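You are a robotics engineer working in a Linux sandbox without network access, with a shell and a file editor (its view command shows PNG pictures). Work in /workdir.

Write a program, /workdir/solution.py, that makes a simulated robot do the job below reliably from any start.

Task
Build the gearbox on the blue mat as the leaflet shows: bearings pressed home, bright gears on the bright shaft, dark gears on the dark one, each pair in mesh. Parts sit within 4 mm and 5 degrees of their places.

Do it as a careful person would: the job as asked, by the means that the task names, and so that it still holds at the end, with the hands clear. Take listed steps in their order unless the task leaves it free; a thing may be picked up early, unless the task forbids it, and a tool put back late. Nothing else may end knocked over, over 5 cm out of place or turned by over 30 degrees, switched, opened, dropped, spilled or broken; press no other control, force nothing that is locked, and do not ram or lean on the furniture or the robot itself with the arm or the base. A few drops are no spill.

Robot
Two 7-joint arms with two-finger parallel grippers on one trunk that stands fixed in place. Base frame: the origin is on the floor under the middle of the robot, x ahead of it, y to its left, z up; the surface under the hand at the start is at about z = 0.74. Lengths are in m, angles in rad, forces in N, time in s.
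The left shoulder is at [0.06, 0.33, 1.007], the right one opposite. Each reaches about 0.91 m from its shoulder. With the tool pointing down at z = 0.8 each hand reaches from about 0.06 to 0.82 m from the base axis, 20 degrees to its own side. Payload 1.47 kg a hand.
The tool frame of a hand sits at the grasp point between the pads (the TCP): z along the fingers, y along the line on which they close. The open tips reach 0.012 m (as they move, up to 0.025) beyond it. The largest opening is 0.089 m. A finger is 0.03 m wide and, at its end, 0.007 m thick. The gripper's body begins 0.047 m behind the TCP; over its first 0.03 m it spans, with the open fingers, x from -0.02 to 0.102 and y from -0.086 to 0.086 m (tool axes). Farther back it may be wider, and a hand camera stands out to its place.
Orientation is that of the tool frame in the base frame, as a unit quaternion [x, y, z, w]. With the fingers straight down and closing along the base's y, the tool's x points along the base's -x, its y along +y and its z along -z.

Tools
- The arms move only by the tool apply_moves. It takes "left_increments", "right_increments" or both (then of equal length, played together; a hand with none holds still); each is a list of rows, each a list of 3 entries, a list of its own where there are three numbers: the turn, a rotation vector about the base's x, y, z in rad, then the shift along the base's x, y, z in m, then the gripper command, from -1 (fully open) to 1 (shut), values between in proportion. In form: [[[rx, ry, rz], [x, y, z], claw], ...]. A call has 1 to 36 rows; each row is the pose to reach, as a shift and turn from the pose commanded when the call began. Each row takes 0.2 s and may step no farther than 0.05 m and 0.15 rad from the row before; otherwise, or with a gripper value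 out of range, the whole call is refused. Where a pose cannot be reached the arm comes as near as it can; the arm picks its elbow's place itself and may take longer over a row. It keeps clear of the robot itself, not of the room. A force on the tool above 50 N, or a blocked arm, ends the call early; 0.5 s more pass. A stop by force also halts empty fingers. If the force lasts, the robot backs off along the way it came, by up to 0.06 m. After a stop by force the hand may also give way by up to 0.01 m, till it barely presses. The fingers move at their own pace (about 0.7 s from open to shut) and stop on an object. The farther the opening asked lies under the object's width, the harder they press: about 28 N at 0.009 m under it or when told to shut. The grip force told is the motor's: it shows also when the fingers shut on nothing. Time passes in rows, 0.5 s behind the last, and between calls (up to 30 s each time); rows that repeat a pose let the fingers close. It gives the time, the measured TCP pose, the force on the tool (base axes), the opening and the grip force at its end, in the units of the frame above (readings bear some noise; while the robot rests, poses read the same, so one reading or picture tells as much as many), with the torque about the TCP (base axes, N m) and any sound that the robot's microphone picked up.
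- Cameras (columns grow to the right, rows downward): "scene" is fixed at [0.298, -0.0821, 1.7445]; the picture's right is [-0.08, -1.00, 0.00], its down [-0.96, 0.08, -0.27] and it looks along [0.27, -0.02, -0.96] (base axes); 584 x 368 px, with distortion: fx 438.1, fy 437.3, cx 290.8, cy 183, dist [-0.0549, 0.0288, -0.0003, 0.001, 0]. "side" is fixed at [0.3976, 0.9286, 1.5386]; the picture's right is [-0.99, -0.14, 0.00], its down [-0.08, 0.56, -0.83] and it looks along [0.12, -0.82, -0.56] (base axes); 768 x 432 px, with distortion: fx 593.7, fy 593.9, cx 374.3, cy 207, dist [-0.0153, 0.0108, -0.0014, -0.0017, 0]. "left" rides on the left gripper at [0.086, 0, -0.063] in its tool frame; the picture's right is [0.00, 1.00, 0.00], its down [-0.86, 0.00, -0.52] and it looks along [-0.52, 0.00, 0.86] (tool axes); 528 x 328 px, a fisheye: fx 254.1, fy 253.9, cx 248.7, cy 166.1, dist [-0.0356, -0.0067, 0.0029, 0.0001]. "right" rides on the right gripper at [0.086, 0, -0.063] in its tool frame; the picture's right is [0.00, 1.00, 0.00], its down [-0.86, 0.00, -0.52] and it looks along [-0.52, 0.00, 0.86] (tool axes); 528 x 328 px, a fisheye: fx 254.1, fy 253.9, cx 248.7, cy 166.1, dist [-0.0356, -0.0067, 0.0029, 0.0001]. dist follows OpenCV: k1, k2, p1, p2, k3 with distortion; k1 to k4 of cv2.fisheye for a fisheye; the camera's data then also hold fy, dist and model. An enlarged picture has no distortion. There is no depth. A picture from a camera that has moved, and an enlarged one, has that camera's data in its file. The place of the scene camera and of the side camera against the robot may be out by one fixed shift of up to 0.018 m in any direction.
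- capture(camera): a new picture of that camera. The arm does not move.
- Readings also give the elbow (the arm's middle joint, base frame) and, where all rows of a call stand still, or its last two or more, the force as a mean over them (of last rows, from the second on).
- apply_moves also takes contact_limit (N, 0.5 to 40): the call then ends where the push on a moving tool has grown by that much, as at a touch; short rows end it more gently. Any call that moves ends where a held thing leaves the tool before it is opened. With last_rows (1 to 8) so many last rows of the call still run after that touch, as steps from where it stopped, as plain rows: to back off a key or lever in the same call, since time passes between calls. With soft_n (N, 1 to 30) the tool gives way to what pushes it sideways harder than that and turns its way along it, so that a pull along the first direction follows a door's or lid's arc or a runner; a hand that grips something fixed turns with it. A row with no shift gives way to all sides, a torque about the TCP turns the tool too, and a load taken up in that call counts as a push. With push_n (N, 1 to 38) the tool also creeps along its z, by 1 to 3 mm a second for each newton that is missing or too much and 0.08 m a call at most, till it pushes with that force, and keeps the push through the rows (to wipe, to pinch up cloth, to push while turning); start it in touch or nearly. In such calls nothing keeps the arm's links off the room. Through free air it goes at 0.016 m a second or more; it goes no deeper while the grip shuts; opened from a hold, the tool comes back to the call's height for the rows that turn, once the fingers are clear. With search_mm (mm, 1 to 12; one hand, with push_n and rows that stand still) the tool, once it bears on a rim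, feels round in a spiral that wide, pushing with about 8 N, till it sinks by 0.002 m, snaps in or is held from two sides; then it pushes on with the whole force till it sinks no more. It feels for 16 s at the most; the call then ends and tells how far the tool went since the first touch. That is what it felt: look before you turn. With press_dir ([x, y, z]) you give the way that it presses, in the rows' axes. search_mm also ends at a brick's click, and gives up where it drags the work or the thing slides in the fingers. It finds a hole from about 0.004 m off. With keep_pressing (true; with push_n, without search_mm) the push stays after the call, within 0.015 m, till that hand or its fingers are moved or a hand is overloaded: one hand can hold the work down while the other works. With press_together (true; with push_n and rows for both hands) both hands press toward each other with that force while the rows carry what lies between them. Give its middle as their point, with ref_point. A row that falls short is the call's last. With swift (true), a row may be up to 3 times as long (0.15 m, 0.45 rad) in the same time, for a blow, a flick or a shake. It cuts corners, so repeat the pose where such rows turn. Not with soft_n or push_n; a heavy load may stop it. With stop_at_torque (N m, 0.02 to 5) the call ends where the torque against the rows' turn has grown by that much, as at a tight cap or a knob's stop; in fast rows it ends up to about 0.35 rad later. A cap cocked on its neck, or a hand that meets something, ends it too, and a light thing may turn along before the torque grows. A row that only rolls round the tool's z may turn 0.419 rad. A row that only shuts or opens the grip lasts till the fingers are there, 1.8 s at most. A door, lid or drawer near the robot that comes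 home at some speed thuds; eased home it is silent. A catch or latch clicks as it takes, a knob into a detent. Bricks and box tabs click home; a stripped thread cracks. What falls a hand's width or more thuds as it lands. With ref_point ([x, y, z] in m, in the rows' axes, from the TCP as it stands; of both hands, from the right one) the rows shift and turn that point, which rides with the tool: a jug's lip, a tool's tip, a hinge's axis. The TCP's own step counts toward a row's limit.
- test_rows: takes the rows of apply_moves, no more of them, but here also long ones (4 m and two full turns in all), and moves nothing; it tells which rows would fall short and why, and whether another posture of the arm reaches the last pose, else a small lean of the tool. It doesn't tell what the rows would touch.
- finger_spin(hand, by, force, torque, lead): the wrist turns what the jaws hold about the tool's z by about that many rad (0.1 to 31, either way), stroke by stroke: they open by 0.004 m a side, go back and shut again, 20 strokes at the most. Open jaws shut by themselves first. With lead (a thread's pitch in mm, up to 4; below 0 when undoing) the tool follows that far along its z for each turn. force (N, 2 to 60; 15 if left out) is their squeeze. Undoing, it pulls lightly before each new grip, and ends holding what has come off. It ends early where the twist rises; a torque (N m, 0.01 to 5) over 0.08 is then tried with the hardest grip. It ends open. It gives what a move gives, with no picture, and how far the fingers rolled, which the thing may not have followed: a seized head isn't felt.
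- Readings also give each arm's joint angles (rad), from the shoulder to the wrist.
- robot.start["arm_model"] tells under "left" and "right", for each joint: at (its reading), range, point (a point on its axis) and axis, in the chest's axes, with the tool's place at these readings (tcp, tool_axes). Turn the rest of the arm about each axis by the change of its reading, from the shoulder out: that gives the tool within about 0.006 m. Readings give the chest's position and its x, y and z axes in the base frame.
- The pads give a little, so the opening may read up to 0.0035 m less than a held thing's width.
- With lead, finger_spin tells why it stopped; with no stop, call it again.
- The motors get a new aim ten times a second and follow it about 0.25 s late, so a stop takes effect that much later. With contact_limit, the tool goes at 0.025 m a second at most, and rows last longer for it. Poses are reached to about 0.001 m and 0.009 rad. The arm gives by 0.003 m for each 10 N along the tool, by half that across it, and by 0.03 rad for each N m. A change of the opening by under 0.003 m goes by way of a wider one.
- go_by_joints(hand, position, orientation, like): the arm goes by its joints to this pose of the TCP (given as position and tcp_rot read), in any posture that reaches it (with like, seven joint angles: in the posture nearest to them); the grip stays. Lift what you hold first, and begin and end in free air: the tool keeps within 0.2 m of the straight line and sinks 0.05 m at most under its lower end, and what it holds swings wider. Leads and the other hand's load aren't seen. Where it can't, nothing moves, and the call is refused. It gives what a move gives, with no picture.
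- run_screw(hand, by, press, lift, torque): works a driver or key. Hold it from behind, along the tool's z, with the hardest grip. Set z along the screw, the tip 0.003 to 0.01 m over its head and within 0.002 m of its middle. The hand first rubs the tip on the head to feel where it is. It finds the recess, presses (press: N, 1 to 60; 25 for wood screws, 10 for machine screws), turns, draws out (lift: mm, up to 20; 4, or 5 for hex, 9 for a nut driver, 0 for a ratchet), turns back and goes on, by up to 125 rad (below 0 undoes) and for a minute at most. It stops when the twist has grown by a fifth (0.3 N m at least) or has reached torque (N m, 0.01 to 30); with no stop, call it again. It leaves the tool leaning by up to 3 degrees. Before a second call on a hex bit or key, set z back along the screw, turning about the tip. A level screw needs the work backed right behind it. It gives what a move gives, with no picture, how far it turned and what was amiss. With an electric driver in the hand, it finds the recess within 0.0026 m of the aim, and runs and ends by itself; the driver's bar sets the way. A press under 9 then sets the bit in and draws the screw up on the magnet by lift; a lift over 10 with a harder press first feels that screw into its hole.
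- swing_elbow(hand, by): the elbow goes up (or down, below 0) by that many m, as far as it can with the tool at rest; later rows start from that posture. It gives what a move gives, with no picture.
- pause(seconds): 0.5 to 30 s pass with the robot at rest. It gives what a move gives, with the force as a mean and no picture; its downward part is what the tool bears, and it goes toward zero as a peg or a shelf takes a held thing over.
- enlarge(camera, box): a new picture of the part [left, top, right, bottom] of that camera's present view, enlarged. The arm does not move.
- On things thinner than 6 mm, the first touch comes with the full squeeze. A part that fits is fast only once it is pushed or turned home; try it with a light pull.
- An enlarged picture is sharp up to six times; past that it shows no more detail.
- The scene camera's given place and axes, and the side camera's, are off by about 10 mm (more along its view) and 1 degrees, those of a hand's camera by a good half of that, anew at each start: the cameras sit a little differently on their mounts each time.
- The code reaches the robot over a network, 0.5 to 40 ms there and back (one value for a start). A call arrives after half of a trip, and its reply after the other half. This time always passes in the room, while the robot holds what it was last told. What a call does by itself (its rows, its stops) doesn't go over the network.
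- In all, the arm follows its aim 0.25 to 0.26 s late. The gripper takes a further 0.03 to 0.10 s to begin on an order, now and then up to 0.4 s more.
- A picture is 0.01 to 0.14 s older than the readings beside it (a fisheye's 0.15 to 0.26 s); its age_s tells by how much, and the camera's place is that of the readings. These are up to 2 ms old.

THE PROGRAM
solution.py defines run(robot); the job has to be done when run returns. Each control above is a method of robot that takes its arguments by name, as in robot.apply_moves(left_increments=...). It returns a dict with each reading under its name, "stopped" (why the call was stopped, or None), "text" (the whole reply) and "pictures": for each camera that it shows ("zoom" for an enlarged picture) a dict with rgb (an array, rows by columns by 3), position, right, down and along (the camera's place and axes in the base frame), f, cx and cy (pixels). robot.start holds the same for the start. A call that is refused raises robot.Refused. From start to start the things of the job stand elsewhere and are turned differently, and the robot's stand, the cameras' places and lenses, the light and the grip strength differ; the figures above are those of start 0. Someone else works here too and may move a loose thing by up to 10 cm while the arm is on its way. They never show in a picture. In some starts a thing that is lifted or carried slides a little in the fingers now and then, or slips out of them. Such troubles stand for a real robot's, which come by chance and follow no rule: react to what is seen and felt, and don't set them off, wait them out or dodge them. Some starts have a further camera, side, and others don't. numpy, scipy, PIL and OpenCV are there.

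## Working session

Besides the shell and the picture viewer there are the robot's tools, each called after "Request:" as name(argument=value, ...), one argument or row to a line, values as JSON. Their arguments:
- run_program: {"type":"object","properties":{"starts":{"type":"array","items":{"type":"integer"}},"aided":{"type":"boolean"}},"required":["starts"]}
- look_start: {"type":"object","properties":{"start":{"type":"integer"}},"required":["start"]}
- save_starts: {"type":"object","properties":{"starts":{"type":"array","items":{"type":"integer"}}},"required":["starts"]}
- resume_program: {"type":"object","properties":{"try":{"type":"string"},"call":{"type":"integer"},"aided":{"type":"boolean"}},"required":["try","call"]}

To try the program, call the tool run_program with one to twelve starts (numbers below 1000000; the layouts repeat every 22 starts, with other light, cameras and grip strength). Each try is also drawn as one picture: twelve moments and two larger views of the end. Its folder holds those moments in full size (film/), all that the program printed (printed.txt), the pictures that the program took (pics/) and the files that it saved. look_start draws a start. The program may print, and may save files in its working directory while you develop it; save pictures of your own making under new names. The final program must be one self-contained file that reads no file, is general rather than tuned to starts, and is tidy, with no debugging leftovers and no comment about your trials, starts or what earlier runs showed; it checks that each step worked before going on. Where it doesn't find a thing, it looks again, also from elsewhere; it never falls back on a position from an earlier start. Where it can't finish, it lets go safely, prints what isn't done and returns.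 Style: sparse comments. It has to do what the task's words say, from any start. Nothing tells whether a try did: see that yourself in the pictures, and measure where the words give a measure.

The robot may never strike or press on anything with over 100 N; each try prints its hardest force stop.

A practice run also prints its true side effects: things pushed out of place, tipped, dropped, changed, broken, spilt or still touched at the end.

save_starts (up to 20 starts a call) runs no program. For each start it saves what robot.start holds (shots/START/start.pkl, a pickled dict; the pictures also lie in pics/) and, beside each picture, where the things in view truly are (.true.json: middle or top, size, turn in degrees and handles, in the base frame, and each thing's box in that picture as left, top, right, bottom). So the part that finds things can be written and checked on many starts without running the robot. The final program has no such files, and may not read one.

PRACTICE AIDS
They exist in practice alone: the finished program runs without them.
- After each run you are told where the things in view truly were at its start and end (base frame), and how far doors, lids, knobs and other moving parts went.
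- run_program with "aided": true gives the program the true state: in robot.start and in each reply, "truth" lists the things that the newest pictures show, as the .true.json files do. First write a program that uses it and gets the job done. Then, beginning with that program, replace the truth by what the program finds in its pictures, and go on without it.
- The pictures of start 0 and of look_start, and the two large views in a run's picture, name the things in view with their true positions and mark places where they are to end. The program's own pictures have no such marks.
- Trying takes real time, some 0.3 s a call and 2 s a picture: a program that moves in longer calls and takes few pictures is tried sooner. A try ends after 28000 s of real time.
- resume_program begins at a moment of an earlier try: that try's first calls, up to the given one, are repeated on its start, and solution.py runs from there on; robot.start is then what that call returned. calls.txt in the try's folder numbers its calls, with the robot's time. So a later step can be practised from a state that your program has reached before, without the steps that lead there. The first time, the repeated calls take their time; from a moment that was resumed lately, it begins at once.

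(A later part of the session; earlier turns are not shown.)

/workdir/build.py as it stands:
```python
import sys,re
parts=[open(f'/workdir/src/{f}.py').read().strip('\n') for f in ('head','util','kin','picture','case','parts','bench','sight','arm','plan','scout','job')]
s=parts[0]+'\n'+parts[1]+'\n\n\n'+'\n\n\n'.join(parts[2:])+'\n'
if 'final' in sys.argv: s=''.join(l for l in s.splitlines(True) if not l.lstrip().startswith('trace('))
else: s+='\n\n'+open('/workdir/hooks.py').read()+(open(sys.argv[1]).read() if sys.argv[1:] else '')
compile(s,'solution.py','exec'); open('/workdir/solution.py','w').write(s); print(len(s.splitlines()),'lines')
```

```bash
cd /workdir && cat src/scout.py src/plan.py
```

```text
PARKS = {"left": (np.array([0.3, 0.45, 1.05]), hand_rotation(1.0)), "right": (np.array([0.36, -0.27, 1.03]), hand_rotation(3.5))}
OVERVIEWS = ((0.5, -0.25, 6.0), (0.5, 0.05, 0.2), (0.4, -0.1, 0.3), (0.55, -0.1, 3.0), (0.5, -0.2, 1.6))


def tried_at(tries, part):
    return [rotation for other, rotation in tries if other.kind == part.kind and norm(other.centre - part.centre) < 0.008]


class Scout:
    """Finds the things on the bench with the hand cameras, and keeps track of them."""

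    def __init__(self, robot):
        self.bench = Bench()
        self.right, self.left = Arm(robot, "right", self.bench), Arm(robot, "left", self.bench)
        self.right.other, self.left.other = self.left, self.right
        self.wanted = list(KIT)
        self.recent = []  # pictures that the next search can start from
        self.earlier = []  # pictures of the fixtures with nothing fallen on them
        self.lost, self.last_seen = set(), {}
        self.failures, self.drags = [], []  # the part and the hand's rotation of each grip that failed, and of each drag
        self.examined = None
        self.searches_left = 0

    def park(self, arm):
        if not arm.parked:
            arm.travel(*PARKS[arm.side])
            arm.parked = True

    def use(self, arm):
        self.park(arm.other)
        if not arm.calibrated:
            self.calibrate(arm)
        return arm

    def calibrate(self, arm):
        bench, pictures = self.bench, []
        arm.set_opening(0.0)
        for _ in range(8):
            picture = arm.view(bench.case.spot((15, -2), RIM + 3), 0.13, 0.28, [each.eye for each in pictures])
            pictures += [picture] if picture else []
            if len(pictures) >= (4 if arm is self.right else 3):
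                case, fits = calibrate(pictures, bench.case)
                trace("calibrated", arm.side, case.pose * 1e3, fits, arm.camera.mount * 1e3)
                pictures = [each for each, count in zip(pictures, fits) if count >= 6]
                if len(pictures) == len(fits):
                    arm.calibrated = True
                    if arm is self.right:
                        bench.set_case(case)
                        self.recent = pictures
                    return
        raise Trouble(f"the {arm.side} camera could not be matched to the case")

    def survey(self):
        bench, arm, pictures, best = self.bench, self.right, [], (0, None)
        self.park(self.left)
        arm.set_opening(0.0)
        for x, y, yaw in OVERVIEWS:
            arm.travel(np.array([x, y, 1.12]), hand_rotation(yaw, 0.1))
            pictures.append(arm.picture())
            if best[0] < 0.35:
                best = max(best, locate(pictures[-1:], rim_outline(), np.array([0.62, -0.1, TABLE]), 0.4, 0.002, around(90)), key=lambda fit: fit[0])
            if len(pictures) > 1 and best[0] > 0.35:
                break
        if best[0] < 0.25:
            raise Trouble("the case was not found")
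        bench.set_case(best[1])
        self.calibrate(arm)
        bench.mat = settle(pictures, mat_outline(), bench.mat, (6, 4, 2))
        bench.leaflet = settle(pictures, leaflet_outline(), bench.leaflet, (8, 5, 3, 2))
        score, rack = locate(pictures, rack_outline(), bench.mat.pose, 0.4, 0.002, around(90))
        bench.rack = settle(pictures, rack_outline(), rack, (2, 1.5))
        picture = arm.view(bench.rack.spot((0, 0), 28), 0.14, 0.36)
        if picture:
            bench.rack = settle([picture], rack_outline(), bench.rack, (6, 3, 2))
            self.recent.append(picture)
        trace("bench", best[0], score, (bench.mat.pose - bench.case.pose) * 1e3, (bench.leaflet.pose - bench.case.pose) * 1e3, bench.rack.pose * 1e3)
        for picture in self.recent:
            self.observe(picture)
        pictures = self.recent
        self.search(self.wanted, most_views=30)
        self.earlier = pictures
        self.lost.clear()
        bench.surveyed = True

    def failed_at(self, part):
        return tried_at(self.failures, part)

    def usable(self, kind):
        return [part for part in self.bench.loose if part.kind == kind and part.sure and len(self.failed_at(part)) < 4]

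    def missing(self, kinds):
        return [kind for kind in dict.fromkeys(kinds) if len(self.usable(kind)) < kinds.count(kind)]

    def lose(self, part):
        self.bench.loose = [other for other in self.bench.loose if other is not part]
        self.lost.add(part.kind)
        self.last_seen[part.kind] = part.centre

    def observe(self, picture):
        before = [part for part in self.bench.loose if part.sure]
        recheck(self.bench, picture)
        discover(self.bench, picture, list(dict.fromkeys(self.wanted)))
        for part in before:
            if part not in self.bench.loose:
                self.lose(part)
        lacking = self.missing(self.wanted)
        self.bench.loose = [part for part in self.bench.loose if part.sure or part.kind in lacking or len(part.sights) < 3]
        trace("loose", self.bench)

    def look(self, target, radius, distance, unlike=(), without=None):
        """A picture of target from whichever hand gets there, or None."""
        arms = (self.right, self.left) if self.right.kinematics.in_reach(target, hand_rotation(around(16), 0.6)).any() else (self.left, self.right)
        for arm, farther in itertools.product(arms, (0, 0.07)):
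            if arm.kinematics.in_reach(target + (distance - 0.1) * UP, hand_rotation(around(16), 0.5)).any():
                try:
                    if picture := self.use(arm).view(target, radius, distance + farther, unlike, without):
                        return picture
                except Trouble as trouble:
                    print(f"While looking: {trouble}.")
        return None

    def look_at(self, part):
        unlike = [] if part.sure else [eye for _, eye in part.sights]
        return self.look(part.at(part.kind.height * (0.6 if part.kind.long else 1) + 1), 0.095, 0.23 + 0.0004 * part.kind.height, unlike, part)

    def examine(self, part):
        """The part's pose in space by close pictures from several sides; None if they don't bear it out."""
        pictures = []
        for _ in range(3):
            picture = self.look(part.centre, 0.045 + 0.0004 * part.kind.height, 0.22, [each.eye for each in pictures], part)
            pictures += [picture] if picture else []
        fits = [sighted(self.bench, part, pictures, ways_on_table(part), part, 0.003), placed_in_space(self.bench, part, pictures, part)]
        self.examined = max(filter(None, fits), key=lambda fit: fit.score + 0.03 * (fit.axis[2] == 1), default=None)
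        trace("examined", part, "->", *fits)
        return self.examined

    def outdone(self, part):
        """Whether something that is known better takes up its room."""
        better = [other for other in self.bench.loose if other.sure and other.score > part.score]
        return any(clashes(part, other) for other in better + self.bench.fitted)

    def take_in(self, part):
        if not self.outdone(part):
            self.bench.loose = [other for other in self.bench.loose if not clashes(part, other)] + [part]

    def search(self, kinds, focus=None, most_views=20):
        """Looks over the table, first round focus, till all of these kinds are found, standing or fallen."""
        bench, coverage = self.bench, Coverage(self.bench, focus)
        doubted, combed, suspects, rejected = [], [], [], []
        for picture in self.recent:
            coverage.add(picture)
        self.recent = []
        for view in range(most_views):
            lacking = self.missing(kinds)
            if not lacking:
                return True
            wide = focus is None and coverage.open_share > 0.08
            doubts = [part for part in bench.loose if part.kind in lacking and not part.sure and doubted.count(part) < 2]
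            trace("search", view, coverage.open_share, [kind.name for kind in lacking], len(doubts))
            if focus is not None and view < 2:
                picture = self.look(at_height(focus, TABLE + 0.02), 0.16, 0.31, [each.eye for each in coverage.pictures[-1:]])
            elif doubts and (focus is not None or coverage.open_share < 0.2 or len(doubts) >= len(lacking)):
                doubted.append(max(doubts, key=lambda part: part.score))
                picture = self.look_at(doubted[-1])
            elif not wide and (suspect := self.next_suspect(lacking, coverage, combed, suspects)):
                found = self.examine(suspect) and newness(bench, self.examined, self.earlier)
                if found and found.score > 0.33:
                    self.take_in(found)
                elif found:
                    rejected.append(found)
                continue
            else:
                target = coverage.next_target(self.right.position, 3.5 if wide else 2)
                unlike = [each.eye for each in coverage.pictures if norm(each.middle() - target) < 0.1]
                picture = self.look(target, 0.2 if wide else 0.14, 0.37 if wide else 0.3, unlike)
            if picture:
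                self.observe(picture)
                coverage.add(picture)
        for part in sorted(rejected, key=lambda each: -each.score):
            if part.kind in self.missing(kinds) and part.score > 0.2 and not self.failed_at(part):
                self.take_in(part)
        return not self.missing(kinds)

    def next_suspect(self, kinds, coverage, combed, suspects):
        """The likeliest fallen part in the pictures that has not been examined; suspects holds [part, examined]."""
        bench = self.bench
        bench.loose = [part for part in bench.loose if part.sure]

        def best():
            fresh = [entry for entry in suspects if entry[0].kind in kinds and not any(done and clashes(entry[0], other) for other, done in suspects)]
            return max(fresh, key=lambda entry: entry[0].score, default=None)

        for picture in reversed(coverage.pictures):
            if picture not in combed and (best() is None or best()[0].score < 0.35):
                combed.append(picture)
                pictures = [picture] + [each for each in reversed(coverage.pictures) if each is not picture]
                fits = [placed_in_space(bench, guess, pictures) for kind in kinds for guess in fallen_guesses(bench, picture, kind)]
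                fits = [newness(bench, fit, self.earlier) for fit in fits if fit and fit.score > 0.17 and coverage.covers(fit.centre)]
                suspects += [[fit, False] for fit in fits if not self.outdone(fit)]
                trace("combed", *sorted(filter(None, fits), key=lambda fit: -fit.score)[:3])
        entry = best()
        if entry is None or entry[0].score < (0.26 if coverage.open_share > 0.1 else 0.17):
            return None
        entry[1] = True
        return entry[0]

    def find_lost(self):
        """Finds again what has gone from its spot, so that the hands keep clear of it."""
        for kind in [kind for kind in dict.fromkeys(self.wanted) if kind in self.lost]:
            self.search([kind] * self.wanted.count(kind), self.last_seen[kind], 12)
        self.lost.clear()

    def fresh_part(self, kind, near):
        """A part of that kind, just looked at."""
        for _ in range(6):
            if not self.usable(kind) and not self.search([kind], self.last_seen.get(kind)):
                self.searches_left, self.failures = self.searches_left - 1, []
                raise Trouble("it was not found")
            part = min(self.usable(kind), key=lambda each: norm(each.foot - near) - each.score / 2 + len(self.failed_at(each)) - each.upright)
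            if part is self.examined:
                return part
            if part.axis[2] == 1 and (picture := self.look_at(part)):
                self.observe(picture)
                self.recent = [picture]
            if part not in self.bench.loose:
                continue
            if part.axis[2] == 1 and not self.failed_at(part) and (kind.slender or part.sights[-1][0] > 0.5):
                return part
            found = self.examine(part)
            if found and found.score > 0.2:
                self.bench.loose[self.bench.loose.index(part)] = found
                return found
            self.lose(part)
        raise Trouble("it did not stay where it was seen")
YAWS = around(48)
RELEASE = 0.0045
MOST_LEAN = 1.15
DRAG_SHARES = np.linspace(0.2, 1, 5)[:, None]


@dataclass
class Stroke:
    """A pose that the tool goes straight down to from rise above it, where the arm has these joints."""
    cost: float
    position: np.ndarray
    rotation: np.ndarray
    joints: np.ndarray
    rise: float
    opening: float
    held: Part
    target: Part
    drop: float = 0.0


@dataclass
class Plan:
    cost: float
    arm: Arm
    part: Part
    width: float
    pick: Stroke
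    way_out: np.ndarray
    place: Stroke


def pitch_of(held):
    return math.atan2(-held.axis[0], -held.axis[2])


def in_hand(kind, pitch, pad, height, depth=0.0):
    """The part in the tool frame, with a point of the pads at that height (mm) and depth past its axis."""
    axis, past = np.array([-math.sin(pitch), 0, -math.cos(pitch)]), np.sign(pitch) * np.array([-math.cos(pitch), 0, math.sin(pitch)])
    return Part(kind, pad - (height * axis + depth * past) * MM, axis)


def end_holds(kind):
    """Holds from the top end: their cost, width and the part in the tool frame."""
    for (rank, (radius, bite)), pitch, shift in itertools.product(enumerate(kind.holds), (0, 0.12, 0.25, 0.4, 0.55, 0.7), (0, 4, -4, 8, -8, 11, -11)):
        for sign in (1, -1) if pitch else (1,):
            pad = np.array([sign * shift * MM, 0, tip_length(2 * radius * MM)])
            yield 0.3 * rank + 0.006 * shift ** 2 + 3 * max(pitch - 0.3, 0) * (not kind.slender), 2 * radius * MM, in_hand(kind, sign * pitch, pad, bite)


def side_holds(kind):
    """Holds from the side with a corner of the pads, for a part that lies; best where they grip a long line near its middle."""
    radius = kind.holds[0][0]
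    _, low, top = min(kind.cylinders(), key=lambda cylinder: abs(cylinder[0] - radius))
    depths = (0.55 * radius, 0.8 * radius) if kind.slender else (3, 6)
    for pitch, depth, corner in itertools.product((0.55, 0.7, 0.85, 1.0, 1.2, 1.57), depths, np.arange(top + 9, low, -6 if kind.long else -3)):
        first, last = max(corner - min(depth * math.tan(pitch), 28), low), min(corner + depth / math.tan(pitch), top)
        if last - first < 6 or (radius < kind.radius - 1 and corner - 28 * math.sin(pitch) < low + 2):
            continue
        cost = 0.4 + 0.1 * max(12 - last + first, 0) + 0.3 * max(abs(first + last - kind.height) / 2 - 4, 0) / (last - first)
        for sign in (1, -1):
            pad = np.array([-sign * 0.014, 0, tip_length(2 * radius * MM)])
            yield cost + 0.5 * (sign < 0), 2 * radius * MM, in_hand(kind, sign * pitch, pad, corner, depth)


def grips(part):
    """Ways to take a part, the best first: cost, width, opening, the part in the tool frame and the part the same way up."""
    holds = list(end_holds(part.kind)) + ([] if part.axis[2] > 0.95 else list(side_holds(part.kind)))
    ends = [part] if part.kind.long or part.upright else [part, part.flipped()]
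    return sorted(((cost + 0.5 * fine ** 2, width, width + margin, held, end) for cost, width, held in holds for end in ends
                   for fine, margin in enumerate((0.01, 0.0055, 0.0035))), key=lambda grip: grip[0])


def hand_rotations(axis, pitch, most_roll):
    """The rotations of a hand at that pitch to an axis, as far as it points down and closes nearly level."""
    rotations = frame_of(axis) @ hand_rotation(YAWS + math.atan2(axis[1], axis[0]), pitch)
    return rotations[(abs(rotations[:, 2, 1]) <= most_roll) & (rotations[:, 2, 2] < -math.cos(MOST_LEAN))]


def awkwardness(rotations):
    return 0.8 * np.arccos(np.minimum(-rotations[:, 2, 2], 1)) + 3 * abs(rotations[:, 2, 1])


def clearances(bench, positions, rotations, hand, offsets, without=None):
    """For each pose and each offset from it: the least gap between the hand and anything else."""
    centres = placed(hand, positions, rotations)[:, None] + offsets[:, None]
    return (bench.gap(centres, without) - hand[:, 3] - 0.002 * (hand[:, 3] > 0)).min(-1)


def tightness(gaps):
    return 2.5 * np.clip(1 - gaps / 0.005, 0, 1) ** 2


def needed_rise(bench, part, hand, position, rotation):
    """How far the hand has to rise to clear the part, and to bring the part clear of the case."""
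    heights, tips = part.skin()[:, 2], placed(hand[:7], position, rotation)[:, 2].min()
    return max(0.05, heights.max() + 0.018 - tips, bench.skyline(part.centre) + 0.026 - heights.min())


def best_stroke(arm, costs, positions, rotations, hand, targets, limit):
    """The cheapest of these poses that the arm can work at: its cost, index, posture and rise; or None."""
    best = None
    for index in np.argsort(costs):
        if costs[index] >= limit:
            break
        rise = needed_rise(arm.bench, targets[index], hand, positions[index], rotations[index])
        joints, cost = arm.stroke(positions[index], rotations[index], rise)
        if costs[index] + 0.6 * cost < limit:
            limit = costs[index] + 0.6 * cost
            best = limit, index, joints, rise
    return best


def plan_place(arm, held, width, targets, most_drop, limit=12.0, near=None):
    """How to lower a held part to one of the targets (cost, part); it may have to be let go up to most_drop above."""
    poses = [(cost, target, rotation) for cost, target in targets if cost < limit for rotation in hand_rotations(target.axis, pitch_of(held), 0.01)]
    if not poses:
        return None
    costs, targets, rotations = zip(*poses)
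    rotations = np.array(rotations)
    positions = np.array([target.foot for target in targets]) - rotations @ held.foot
    hand = np.concatenate([hand_balls(width + RELEASE), hand_balls(width)[:42]])
    heights = np.array([0, 1.5, 3, 4.5, 6, 7.5, 9, 11, 14, 20, 30, 45, 65, 90]) * MM
    gaps = np.minimum.accumulate(clearances(arm.bench, positions, rotations, hand, heights[:, None] * UP)[:, ::-1], 1)[:, ::-1]
    options = np.where((gaps[:, :7] > 0.0006) & (heights[:7] <= most_drop), heights[:7] * 120 + 0.5 * tightness(gaps[:, 3:10]), np.inf)
    costs = costs + options.min(1) + awkwardness(rotations)
    if near is not None:
        costs += 0.08 * norm(rotations[..., 0] - near[:, 0])
    best = best_stroke(arm, costs, positions, rotations, hand, targets, limit)
    if best is None:
        return None
    cost, index, joints, rise = best
    return Stroke(cost, positions[index], rotations[index], joints, rise, width + RELEASE, held, targets[index], heights[options[index].argmin()])


def way_out(bench, part):
    """The sideways shift that frees a part from under an overhang before it is lifted."""
    if part.upright and (part.kind.long or bench.in_case(part.centre)):
        return np.zeros(3)
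    skin = part.skin() + 0.002 * UP
    shifts = np.concatenate([np.zeros((1, 3))] + [length * heading(around(12)) for length in (0.003, 0.007, 0.012, 0.02)])

    def worst_gap(offsets):
        return min(bench.solid_gap(skin + offsets[:, None], part).min(), 0.0015)

    start = worst_gap(np.zeros((1, 3)))
    merits = [worst_gap(shift + np.arange(0, 0.04, 0.004)[:, None] * UP) + min(worst_gap(shift[None] / 2) - start, 0) for shift in shifts]
    return shifts[np.argmax(merits - 0.1 * norm(shifts))]


def plan_move(arm, part, targets, most_drop, limit, failed=()):
    """The best way for an arm to take a part and bring it to one of the targets, unlike the failed rotations; or None."""
    bench, best, places = arm.bench, None, {}
    out = way_out(bench, part)
    path = np.array([0, 0.005, 0.018, 0.032, 0.05])[:, None] * UP
    path = np.concatenate([path, path[1:] + out]) if out.any() else path
    for base, width, opening, held, end in grips(part):
        if base >= limit:
            break
        rotations = hand_rotations(end.axis, pitch_of(held), 0.4)
        positions = end.foot - rotations @ held.foot
        hand = np.concatenate([hand_balls(opening), hand_balls(width)[:42]])
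        costs = base + awkwardness(rotations)
        fit = (costs < limit) & arm.kinematics.in_reach(positions, rotations)
        fit &= placed(hand[:7], positions, rotations)[..., 2].min(1, initial=np.inf) > bench.case.pose[2] + 0.0007
        if not fit.any() or places.get(held, True) is None or (held.gap(hand[:, :3]) - hand[:, 3]).min() < -0.0005:
            continue
        for balls in (hand[:42:3], hand):
            fit[fit] = clearances(bench, positions[fit], rotations[fit], balls, path[:1], part)[:, 0] > 0.0007
        positions, rotations, costs = positions[fit], rotations[fit], costs[fit]
        gaps = clearances(bench, positions, rotations, hand, path[1:], part).min(1)
        costs = np.where(gaps > 0.0007, costs + tightness(gaps), np.inf)
        if costs.min(initial=np.inf) >= limit:
            continue
        eyes = positions + 0.05 * UP + rotations @ CAMERA_PLACE
        costs += 0.8 * bench.hidden(end.ring(*part.kind.marks[0], 6)[0][:, None], eyes, part).mean(0)
        costs += 0.05 * norm(rotations[..., 0] - arm.rotation[:, 0])
        costs += sum(1.5 * np.exp(-((rotations - other) ** 2).sum((1, 2)) / 0.3) for other in failed)
        pick = best_stroke(arm, costs, positions, rotations, hand, [part] * len(costs), limit)
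        if pick is None:
            continue
        cost, index, joints, rise = pick
        if held not in places:
            places[held] = plan_place(arm, held, width, targets, most_drop, limit - base, rotations[index])
        place = places[held]
        if place and cost + place.cost < limit:
            pick = Stroke(cost, positions[index], rotations[index], joints, rise, opening, held, end)
            best = Plan(cost + place.cost, arm, part, width, pick, out, place)
            limit = best.cost - 0.25
    return best


def openness(bench, part, shifts):
    """From 0 to 3 for each shift of a part: how much room it has round it, low down and higher up."""
    skin = part.skin()
    footprint = skin * [1, 1, 0] + skin[:, 2].min() * UP + shifts[..., None, :]
    return sum(np.minimum(bench.gap(footprint + rise * UP, part).min(-1) / rise, 1) for rise in (0.02, 0.04, 0.08))


def drag_shifts(bench, part, shoulder):
    """The finger tips' shifts that bring a part toward more room, the best first: the gain, the shift, and the part's own shift."""
    kind = part.kind
    shifts = np.array([0, 0.009, 0.018, 0.03, 0.042])[:, None, None] * heading(around(24))
    moves = (shifts - (shifts @ part.axis)[..., None] * part.axis) / 2 if kind.slender and not part.upright else shifts
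    scrapes = bench.solid_gap(part.skin() + 0.002 * UP + (moves[..., None, :] * DRAG_SHARES)[..., None, :], part).min((2, 3))
    gains = openness(bench, part, moves) + 500 * np.minimum(scrapes, 0.0015) + 4 * moves @ unit(shoulder - part.centre) - 3 * norm(shifts)
    gains = gains[1:] - gains[0]
    if kind.slender and part.upright:  # a longer stroke would topple it
        options = zip(gains.max(0), 0.008 * unit(shifts[1]), 0.008 * unit(shifts[1]))
    else:
        options = zip(gains.ravel(), shifts[1:].reshape(-1, 3), moves[1:].reshape(-1, 3))
    return sorted((option for option in options if option[0] > 0.05), key=lambda option: -option[0])


def touches(part):
    """Poses of the shut hand with its tips on a part: their positions and rotations, and the point of the tips that touches."""
    leans = turn_of([lean * way for lean in (0.3, 0.6) for way in heading(around(8))])
    rotations = np.concatenate([hand_rotation(around(72)), *(leans[:, None] @ hand_rotation(YAWS[::3]))])
    pads = np.array([(x * MM, y * MM, tip_length(0.0)) for x in (-11, -9, -7, 0, 7, 9, 11) for y in (-5, -3.5, -2, 0, 2, 3.5, 5)])
    heights = rotations[:, 2] @ pads.T
    turns, points = np.nonzero(heights < heights.min(1, keepdims=True) + 0.0003)
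    top = part.at(part.kind.height) if part.upright else part.centre + min(part.kind.holds[0][0] * MM, np.ptp(part.skin()[:, 2]) / 2) * UP
    return top - np.einsum("nij,nj->ni", rotations[turns], pads[points]), rotations[turns], pads[points]


def plan_drag(arm, part, failed):
    """Where to set the shut finger tips on a part, and their shift that slides or rolls it into the open; or None."""
    bench, hand, best, limit = arm.bench, hand_balls(0.0), None, 9.0
    positions, rotations, pads = touches(part)
    fit = arm.kinematics.in_reach(positions, rotations)
    for balls, heights in ((hand[:42:3], [0]), (hand, [0]), (hand, [0, 6, 14, 30, 50])):
        positions, rotations, pads = positions[fit], rotations[fit], pads[fit]
        gaps = clearances(bench, positions, rotations, balls, np.outer(heights, UP) * MM, part).min(1)
        fit = gaps > 0.0007
    costs = 0.5 * np.arccos(np.minimum(-rotations[:, 2, 2], 1)) + np.where(fit, tightness(gaps), np.inf) + norm(pads[:, :2] * [10, 40])
    costs += sum(np.exp(-((rotations - other) ** 2).sum((1, 2)) / 0.1) for other in failed)
    for gain, shift, move in drag_shifts(bench, part, arm.kinematics.points[0]):
        trail = part.kind.slender * (0.005 * unit(shift) if part.upright else move)
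        uncovered = np.maximum(abs(pads - trail @ rotations - [0, 0, tip_length(0.0)]) - [0.013, 0.006, 0.0005], 0)
        crosswise = abs(rotations[..., 1] @ unit(shift)) * (part.kind.slender and part.upright)
        totals = costs + 0.5 / (gain + 0.1) + 400 * norm(uncovered) + 5 * crosswise ** 2
        if (fit := totals < limit).any():
            gaps = clearances(bench, positions[fit], rotations[fit], hand, DRAG_SHARES * shift, part).min(1)
            totals[fit] += np.where(gaps > 0.0005, 0.5 * tightness(gaps), np.inf)
        if found := best_stroke(arm, totals, positions, rotations, hand, [part] * len(totals), limit):
            limit, index, joints, rise = found
            best = Stroke(limit, positions[index], rotations[index], joints, rise, 0.0, None, part.moved(0.8 * move)), shift
    return best
```

```bash
cd /workdir && python build.py final && (python -m pyflakes solution.py 2>&1 | head -20); awk 'length>140' solution.py | wc -l; awk 'length>150 {print NR": "length": "substr($0,1,100)}' solution.py; grep -n "#" solution.py; grep -n "trace" solution.py; cat src/kin.py src/picture.py
```

```text
2277 lines
python3.13: No module named pyflakes
28
880: 158:     amounts = fit_edges(pictures, outline, np.zeros(len(freedoms)), np.ones(len(freedoms)), [max(1.5
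1473: 153:             yield 0.3 * rank + 0.006 * shift ** 2 + 3 * max(pitch - 0.3, 0) * (not kind.slender), 2 
1925: 165: PECKS = ((0, 0), (0, 0), (1, 0), (-1, 0), (0, 0.5), (0, -0.5), (1, 0.5), (-1, -0.5), (2, 0), (-2, 0)
1969: 152:         fit = fit_shape(self.bench, guess.carried(position, rotation), [picture], freedom * ways_in_
340:# The case in mm: origin on the table under the bright shaft, the dark shaft toward -y.
487:    stack: tuple  # (radius, top) of its cylinders from the foot up
488:    marks: tuple  # (radius, height) of its round edges, the one to look for first
490:    paint: tuple  # (radius, height) of circles of that colour; a third one lies just outside it
491:    holds: tuple  # (radius, height of the finger tips) of the ways to hold it, the best first
493:    details: tuple = ()  # more edges, seen only from close by
661:NEIGHBOURS = ((-205, 20, 403, 22), (-205, 20, 425, 55), (-260, 260, 590, 130), (50, 260, 470, 280))  # left of the mat: x, x, y, top
693:        self.lifts = [0.0]  # how much higher the case has looked from close by
910:# ---- parts that stand on the table
961:# ---- parts that lie anyhow
1081:# ---- a part in the fingers, and in the case
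1633:    if kind.slender and part.upright:  # a longer stroke would topple it
1692:        self.recent = []  # pictures that the next search can start from
1693:        self.earlier = []  # pictures of the fixtures with nothing fallen on them
1695:        self.failures, self.drags = [], []  # the part and the hand's rotation of each grip that failed, and of each drag
1938:        self.let_go = None  # where the last part left the fingers
1943:    # ---- choosing how to move a part
1962:    # ---- taking and carrying
2043:            if now.kind is DOWEL:  # too small to show its distance and its lean well, so taken to slide straight down
2095:    # ---- fitting
class Kinematics:
    """One arm's joints, from robot.start["arm_model"]; works on batches of postures."""

    def __init__(self, model, chest, chest_axes):
        self.at = np.array(model["at"])
        self.range = np.array(model["range"])
        self.axes = unit(np.array(model["axis"]) @ chest_axes)
        self.points = np.array(model["point"]) @ chest_axes + chest
        self.tcp = np.array(model["tcp"]) @ chest_axes + chest
        self.tool = (np.array(model["tool_axes"]) @ chest_axes).T
        shoulder, elbow, wrist = self.points[[0, 3, 5]]
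        z = self.tool[:, 2]
        self.upper, self.fore = norm(elbow - shoulder), norm(wrist - elbow)
        self.upper_bend = math.acos(abs(self.axes[2] @ unit(elbow - shoulder)))
        self.fore_bend = math.acos(abs(self.axes[4] @ unit(wrist - elbow)))
        self.hand = (self.tcp - wrist) @ z
        side = self.tcp - wrist - self.hand * z
        self.offset = norm(side)
        own = self._axes(wrist[None], z, unit(side)[None])[0][0]
        self.signs = np.sign((own * self.axes).sum(-1))
        self.zero = self._angles(self.axes, self.tool[:, 0])

    def _axes(self, wrist, z, radial):
        line = wrist - self.points[0]
        span = norm(line)[:, None]
        line = line / span
        cos_s = (self.upper ** 2 + span ** 2 - self.fore ** 2) / (2 * self.upper * span)
        cos_w = (self.fore ** 2 + span ** 2 - self.upper ** 2) / (2 * self.fore * span)
        at_shoulder = np.arccos(np.clip(cos_s, -1, 1)) + self.upper_bend
        at_wrist = np.arccos(np.clip(cos_w, -1, 1)) + self.fore_bend
        out, down = (line * radial).sum(-1, keepdims=True), (line @ z)[:, None]
        ratio = np.cos(at_wrist) / np.hypot(out, down)
        pitch = np.arctan2(down, out) + np.arccos(np.clip(ratio, -1, 1))
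        fore = np.cos(pitch) * radial + np.sin(pitch) * z
        below = unit(fore - (fore * line).sum(-1, keepdims=True) * line)
        upper = np.cos(at_shoulder) * line - np.sin(at_shoulder) * below
        one = np.ones_like(line)
        axes = [one * UP, unit(np.cross(UP, upper)), upper, np.cross(line, below), fore, np.cross(z, radial), one * z]
        possible = (span[:, 0] < self.upper + self.fore - 0.008) & (abs(ratio[:, 0]) < 0.995)
        return np.stack(axes, 1), possible

    @staticmethod
    def _angles(axes, tool_x):
        edge = np.ones_like(axes[..., :1, :])
        before = np.concatenate([edge * [1, 0, 0], axes[..., :-1, :]], -2)
        after = np.concatenate([axes[..., 1:, :], edge * tool_x], -2)
        return np.arctan2((np.cross(before, after) * axes).sum(-1), (before * after).sum(-1))

    def in_reach(self, positions, rotations):
        return norm(positions - self.hand * rotations[..., 2] - self.points[0]) < self.upper + self.fore + self.offset

    def postures(self, position, rotation, swings=np.arange(-1.0, 0.81, 0.1)):
        """Elbow-up joint angles that reach a pose, and the wrist's swing for each."""
        z = rotation[:, 2]
        heading = position - self.hand * z - self.points[0]
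        heading = math.atan2(heading[1], heading[0]) + swings
        radial = unit(np.cross(z, np.stack([-np.sin(heading), np.cos(heading), 0 * heading], -1)))
        axes, possible = self._axes(position - self.hand * z - self.offset * radial, z, radial)
        axes = axes[possible] * self.signs[:, None]
        axes = np.concatenate([axes, axes * np.array([1, -1, 1, 1, 1, 1, 1])[:, None]])
        middle = self.range.mean(1)
        joints = middle + wrap(self.at + self._angles(axes, rotation[:, 0]) - self.zero - middle)
        within = self.allows(joints)
        return joints[within], np.tile(swings[possible], 2)[within]

    def _chain(self, joints):
        turn, shift = np.tile(np.eye(3), (len(joints), 1, 1)), np.zeros((len(joints), 3))
        points, axes = [], []
        for axis, point, angle in zip(self.axes, self.points, (joints - self.at).T):
            points.append(turn @ point + shift)
            axes.append(turn @ axis)
            step = turn_of(angle[:, None] * axis)
            shift = shift + np.einsum("nij,nj->ni", turn, point - step @ point)
            turn = turn @ step
        return turn @ self.tcp + shift, turn @ self.tool, np.array(points), np.array(axes)

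    def forward(self, joints):
        """Tool positions and rotations, and the centres of the balls that cover the links."""
        positions, rotations, points, axes = self._chain(joints)
        shoulder, elbow, wrist, flange = points[[0, 3, 5, 6]]
        upper, hinge, fore, fork, z = (axes * self.signs[:, None, None])[2:]
        balls = [shoulder + 0.19 * upper, elbow - 0.055 * hinge, elbow + 0.04 * hinge, wrist - 0.27 * fore,
                 wrist - 0.17 * fore, wrist - 0.09 * fore + 0.045 * fork, wrist - 0.04 * fore + 0.055 * fork,
                 wrist + 0.055 * fork, wrist - 0.015 * fork, flange - 0.1 * z, flange - 0.05 * z, flange]
        return positions, rotations, np.stack(balls, 1)

    def slid(self, joints, shift, steps=4):
        """The postures after a straight move of the tool, made with the least motion of the joints."""
        for _ in range(steps):
            positions, _, points, axes = self._chain(joints)
            jacobians = np.concatenate([np.cross(axes, positions - points), axes], -1).swapaxes(0, 1)
            joints = joints + np.append(shift / steps, np.zeros(3)) @ np.linalg.pinv(jacobians)
        return joints

    def allows(self, joints):
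        return ((joints > self.range[:, 0] + 0.12) & (joints < self.range[:, 1] - 0.12)).all(1)


LINK_RADII = np.array([0.065, 0.07, 0.065, 0.06, 0.052, 0.042, 0.042, 0.044, 0.05, 0.045, 0.045, 0.047])
CAMERA_PLACE = np.array([0.086, 0.0, -0.063])
CAMERA_AXES = np.array([[0.0, 1.0, 0.0], [-0.85592, 0.0, -0.51711], [-0.51711, 0.0, 0.85592]])


class Camera:
    """What is learnt about a hand camera: its mount's error (shift, turn) and how it shows grey."""

    def __init__(self):
        self.mount, self.grey = np.zeros(6), np.ones(3)


class Picture:
    def __init__(self, data, camera, opening=0.0):
        self.rgb, self.camera, self.opening = data["rgb"], camera, opening
        self.place = np.array(data["position"])
        left, _, right = np.linalg.svd([data["right"], data["down"], data["along"]])
        self.axes = left @ right
        self.focus = np.array([data["f"], data.get("fy", data["f"])])
        self.centre = np.array([data["cx"], data["cy"]]) - 0.5
        self.fisheye = data["dist"] if data.get("model") == "fisheye" else None
        self.size = np.array(self.rgb.shape[1::-1])
        self.smooth = cv2.GaussianBlur(np.sqrt(self.rgb.astype(np.float32)), (0, 0), 0.8)

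    def field(self):
        return edge_field(self.smooth)

    def crisp_field(self):
        return cv2.GaussianBlur(edge_field(self.smooth, True), (0, 0), 1.0)

    @property
    def eye(self):
        return self.place + self.camera.mount[:3] @ self.axes

    def tool(self):
        rotation = self.axes.T @ CAMERA_AXES
        return self.place - rotation @ CAMERA_PLACE, rotation

    def project(self, points):
        local = (points - self.eye) @ (self.axes.T @ turn_of(self.camera.mount[3:]))
        flat, depth = local[..., :2], local[..., 2:]
        if self.fisheye is None:
            return flat / np.maximum(depth, 1e-3) * self.focus + self.centre
        angle = np.arctan2(norm(flat)[..., None], depth)
        bent = angle * (1 + sum(k * angle ** (2 * i + 2) for i, k in enumerate(self.fisheye)))
        return unit(flat) * bent * self.focus + self.centre

    def shows(self, pixels, border=3):
        return ((pixels > border) & (pixels < self.size - 1 - border)).all(-1)

    def past_fingers(self, points):
        position, rotation = self.tool()
        eye, local = (self.eye - position) @ rotation, (points - position) @ rotation
        clear = True
        for face in (0.015, 0.005, -0.005, -0.015):
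            share = np.minimum((eye[0] - face) / np.maximum(eye[0] - local[..., :1], 1e-6), 1)
            x, y, z = np.moveaxis(eye + share * (local - eye), -1, 0)
            out = abs(y) - self.opening / 2
            clear &= (x > 0.016) | (z > 0.028) | (((out < 0) | (out > np.interp(z, [-0.05, -0.015, 0.01], [0.05, 0.019, 0.012]))) & (z > -0.04))
        return clear

    def sample(self, image, pixels):
        grid = pixels.astype(np.float32).reshape(-1, pixels.shape[-2], 2)
        values = cv2.remap(image, grid, None, cv2.INTER_LINEAR, borderMode=cv2.BORDER_REPLICATE)
        return values.reshape(pixels.shape[:-1] + image.shape[2:])

    def normals(self, points, tangents):
        pixels = self.project(points)
        along = unit(self.project(points + 1e-4 * tangents) - pixels)
        return pixels, along[..., ::-1] * [1, -1]

    def nearest_edges(self, points, tangents, reach):
        """For each point the strongest edge within reach (pixels) across its tangent, and its normal."""
        pixels, normals = self.normals(points, tangents)
        steps = np.arange(-reach - 1, reach + 1.1, 0.5)
        strip = self.sample(self.smooth, pixels[:, None] + steps[:, None] * normals[:, None])
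        slope = norm(ndimage.gaussian_filter1d(strip, 1.2, axis=1, order=1, mode="nearest"))
        peaks = (slope[:, 1:-1] > slope[:, :-2]) & (slope[:, 1:-1] >= slope[:, 2:])
        best = (peaks * slope[:, 1:-1] / (1 + (steps[1:-1] / reach * 2) ** 2)).argmax(1)
        before, top, after = (slope[np.arange(len(best)), best + i] for i in range(3))
        offsets = steps[best + 1] + 0.25 * (before - after) / np.minimum(before - 2 * top + after, -1e-9)
        found = peaks.any(1) & (top > 0.03) & self.shows(pixels, reach + 2)
        return pixels + offsets[:, None] * normals, normals, found

    def edge_support(self, points, tangents, width=None, crisp=False):
        """For each point, from -1 to 1: how well there is an edge along its tangent, peaking within width if given."""
        pixels, normals = self.normals(points, tangents)
        support = (self.sample(self.crisp_field if crisp else self.field, pixels) * doubled(normals)).sum(-1)
        if width is None:
            return support
        stride = normals * np.maximum(width * self.focus[0] / norm(points - self.eye), 0.8)[..., None]
        colours = np.array([self.sample(self.smooth, pixels + step * stride) for step in np.arange(-2.5, 3)])
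        slopes = (np.diff(colours, axis=0) ** 2).sum(-1)
        return support * np.maximum(slopes[2], 0.5 * slopes[1:4].max(0)) / (slopes.max(0) + 1e-6)

    def colour(self, points):
        return np.median(self.sample(self.smooth, self.project(points)), 0) / self.camera.grey

    def plan_edges(self, cells, crisp=False):
        """The edge field of the picture laid on a grid of points."""
        pixels = self.project(cells)
        return edge_field(self.sample(self.smooth, pixels), crisp) * self.shows(pixels)[..., None]

    def middle(self):
        ray = np.append((self.size / 2 - self.centre) / self.focus, 1) @ self.axes
        return self.eye + ray * (TABLE - self.eye[2]) / ray[2]


def doubled(directions):
    x, y = directions[..., 0], directions[..., 1]
    return np.stack([x * x - y * y, 2 * x * y], -1)


def edge_field(image, crisp=False):
    """Edge directions as doubled angles, saturating at weak contrast; if crisp, without shading and shadows."""
    dx, dy = (cv2.Sobel(image, cv2.CV_32F, *order, scale=1 / 8) for order in ((1, 0), (0, 1)))
    xx, yy, xy = ((a * b) @ np.ones(3, np.float32) for a, b in ((dx, dx), (dy, dy), (dx, dy)))
    floor = 0.2 ** 2
    if crisp:
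        slope = np.sqrt(xx + yy)
        ridge = np.maximum(slope - cv2.GaussianBlur(slope, (0, 0), 2.0), 0)
        floor = (0.06 * slope / (ridge + 1e-4)) ** 2 + 1e-6
    return np.dstack([xx - yy, 2 * xy]) / (xx + yy + floor)[..., None]


def match(field, points, tangents, step):
    """Mean edge support of a flat outline, for its origin at each cell of a plan's edge field."""
    cells = np.round(points[:, :2] / step).astype(int)
    half = abs(cells).max()
    kernel = np.zeros((2 * half + 1, 2 * half + 1, 2), np.float32)
    np.add.at(kernel, tuple((cells + half).T), doubled(tangents[:, :2] * [1, -1]) / len(points))
    return sum(cv2.filter2D(field[..., i], -1, kernel[..., i], borderType=cv2.BORDER_CONSTANT) for i in range(2))


def square_grid(middle, span, step):
    offsets = np.arange(-span, span, step)
    return middle + np.stack(np.meshgrid(offsets, offsets, 0, indexing="ij"), -1)[:, :, 0]


def circle(centre, radius, count=32):
    angles = around(count)
    return centre + radius * heading(angles), heading(angles + math.pi / 2)


def segment(begin, end, count):
    return np.linspace(begin, end, count + 2)[1:-1], np.tile(unit(np.subtract(end, begin)), (count, 1))


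def polygon(corners, spacing):
    corners = np.array(corners, float)
    return joined([segment(a, b, int(norm(b - a) / spacing)) for a, b in zip(corners, np.roll(corners, -1, 0))])


def joined(pieces):
    return tuple(np.concatenate(column) for column in zip(*pieces))


def fit_edges(pictures, outline, guess, spread, reaches):
    """Adjusts values so that outline(values, picture) -> points, tangents lies on the pictures' edges."""
    values = guess
    for reach in reaches:
        edges = [picture.nearest_edges(*outline(values, picture), reach) for picture in pictures]

        def misfit(trial):
            gaps = [((picture.project(outline(trial, picture)[0]) - pixels) * normals).sum(1)[found]
                    for picture, (pixels, normals, found) in zip(pictures, edges)]
            return np.concatenate([softened(np.concatenate(gaps) / (0.15 * reach)), (trial - guess) / spread])

        values = least_squares(misfit, values, x_scale=spread, max_nfev=8).x
    return values


def softened(residuals):
    return np.sign(residuals) * np.sqrt(np.log1p(residuals ** 2))
```

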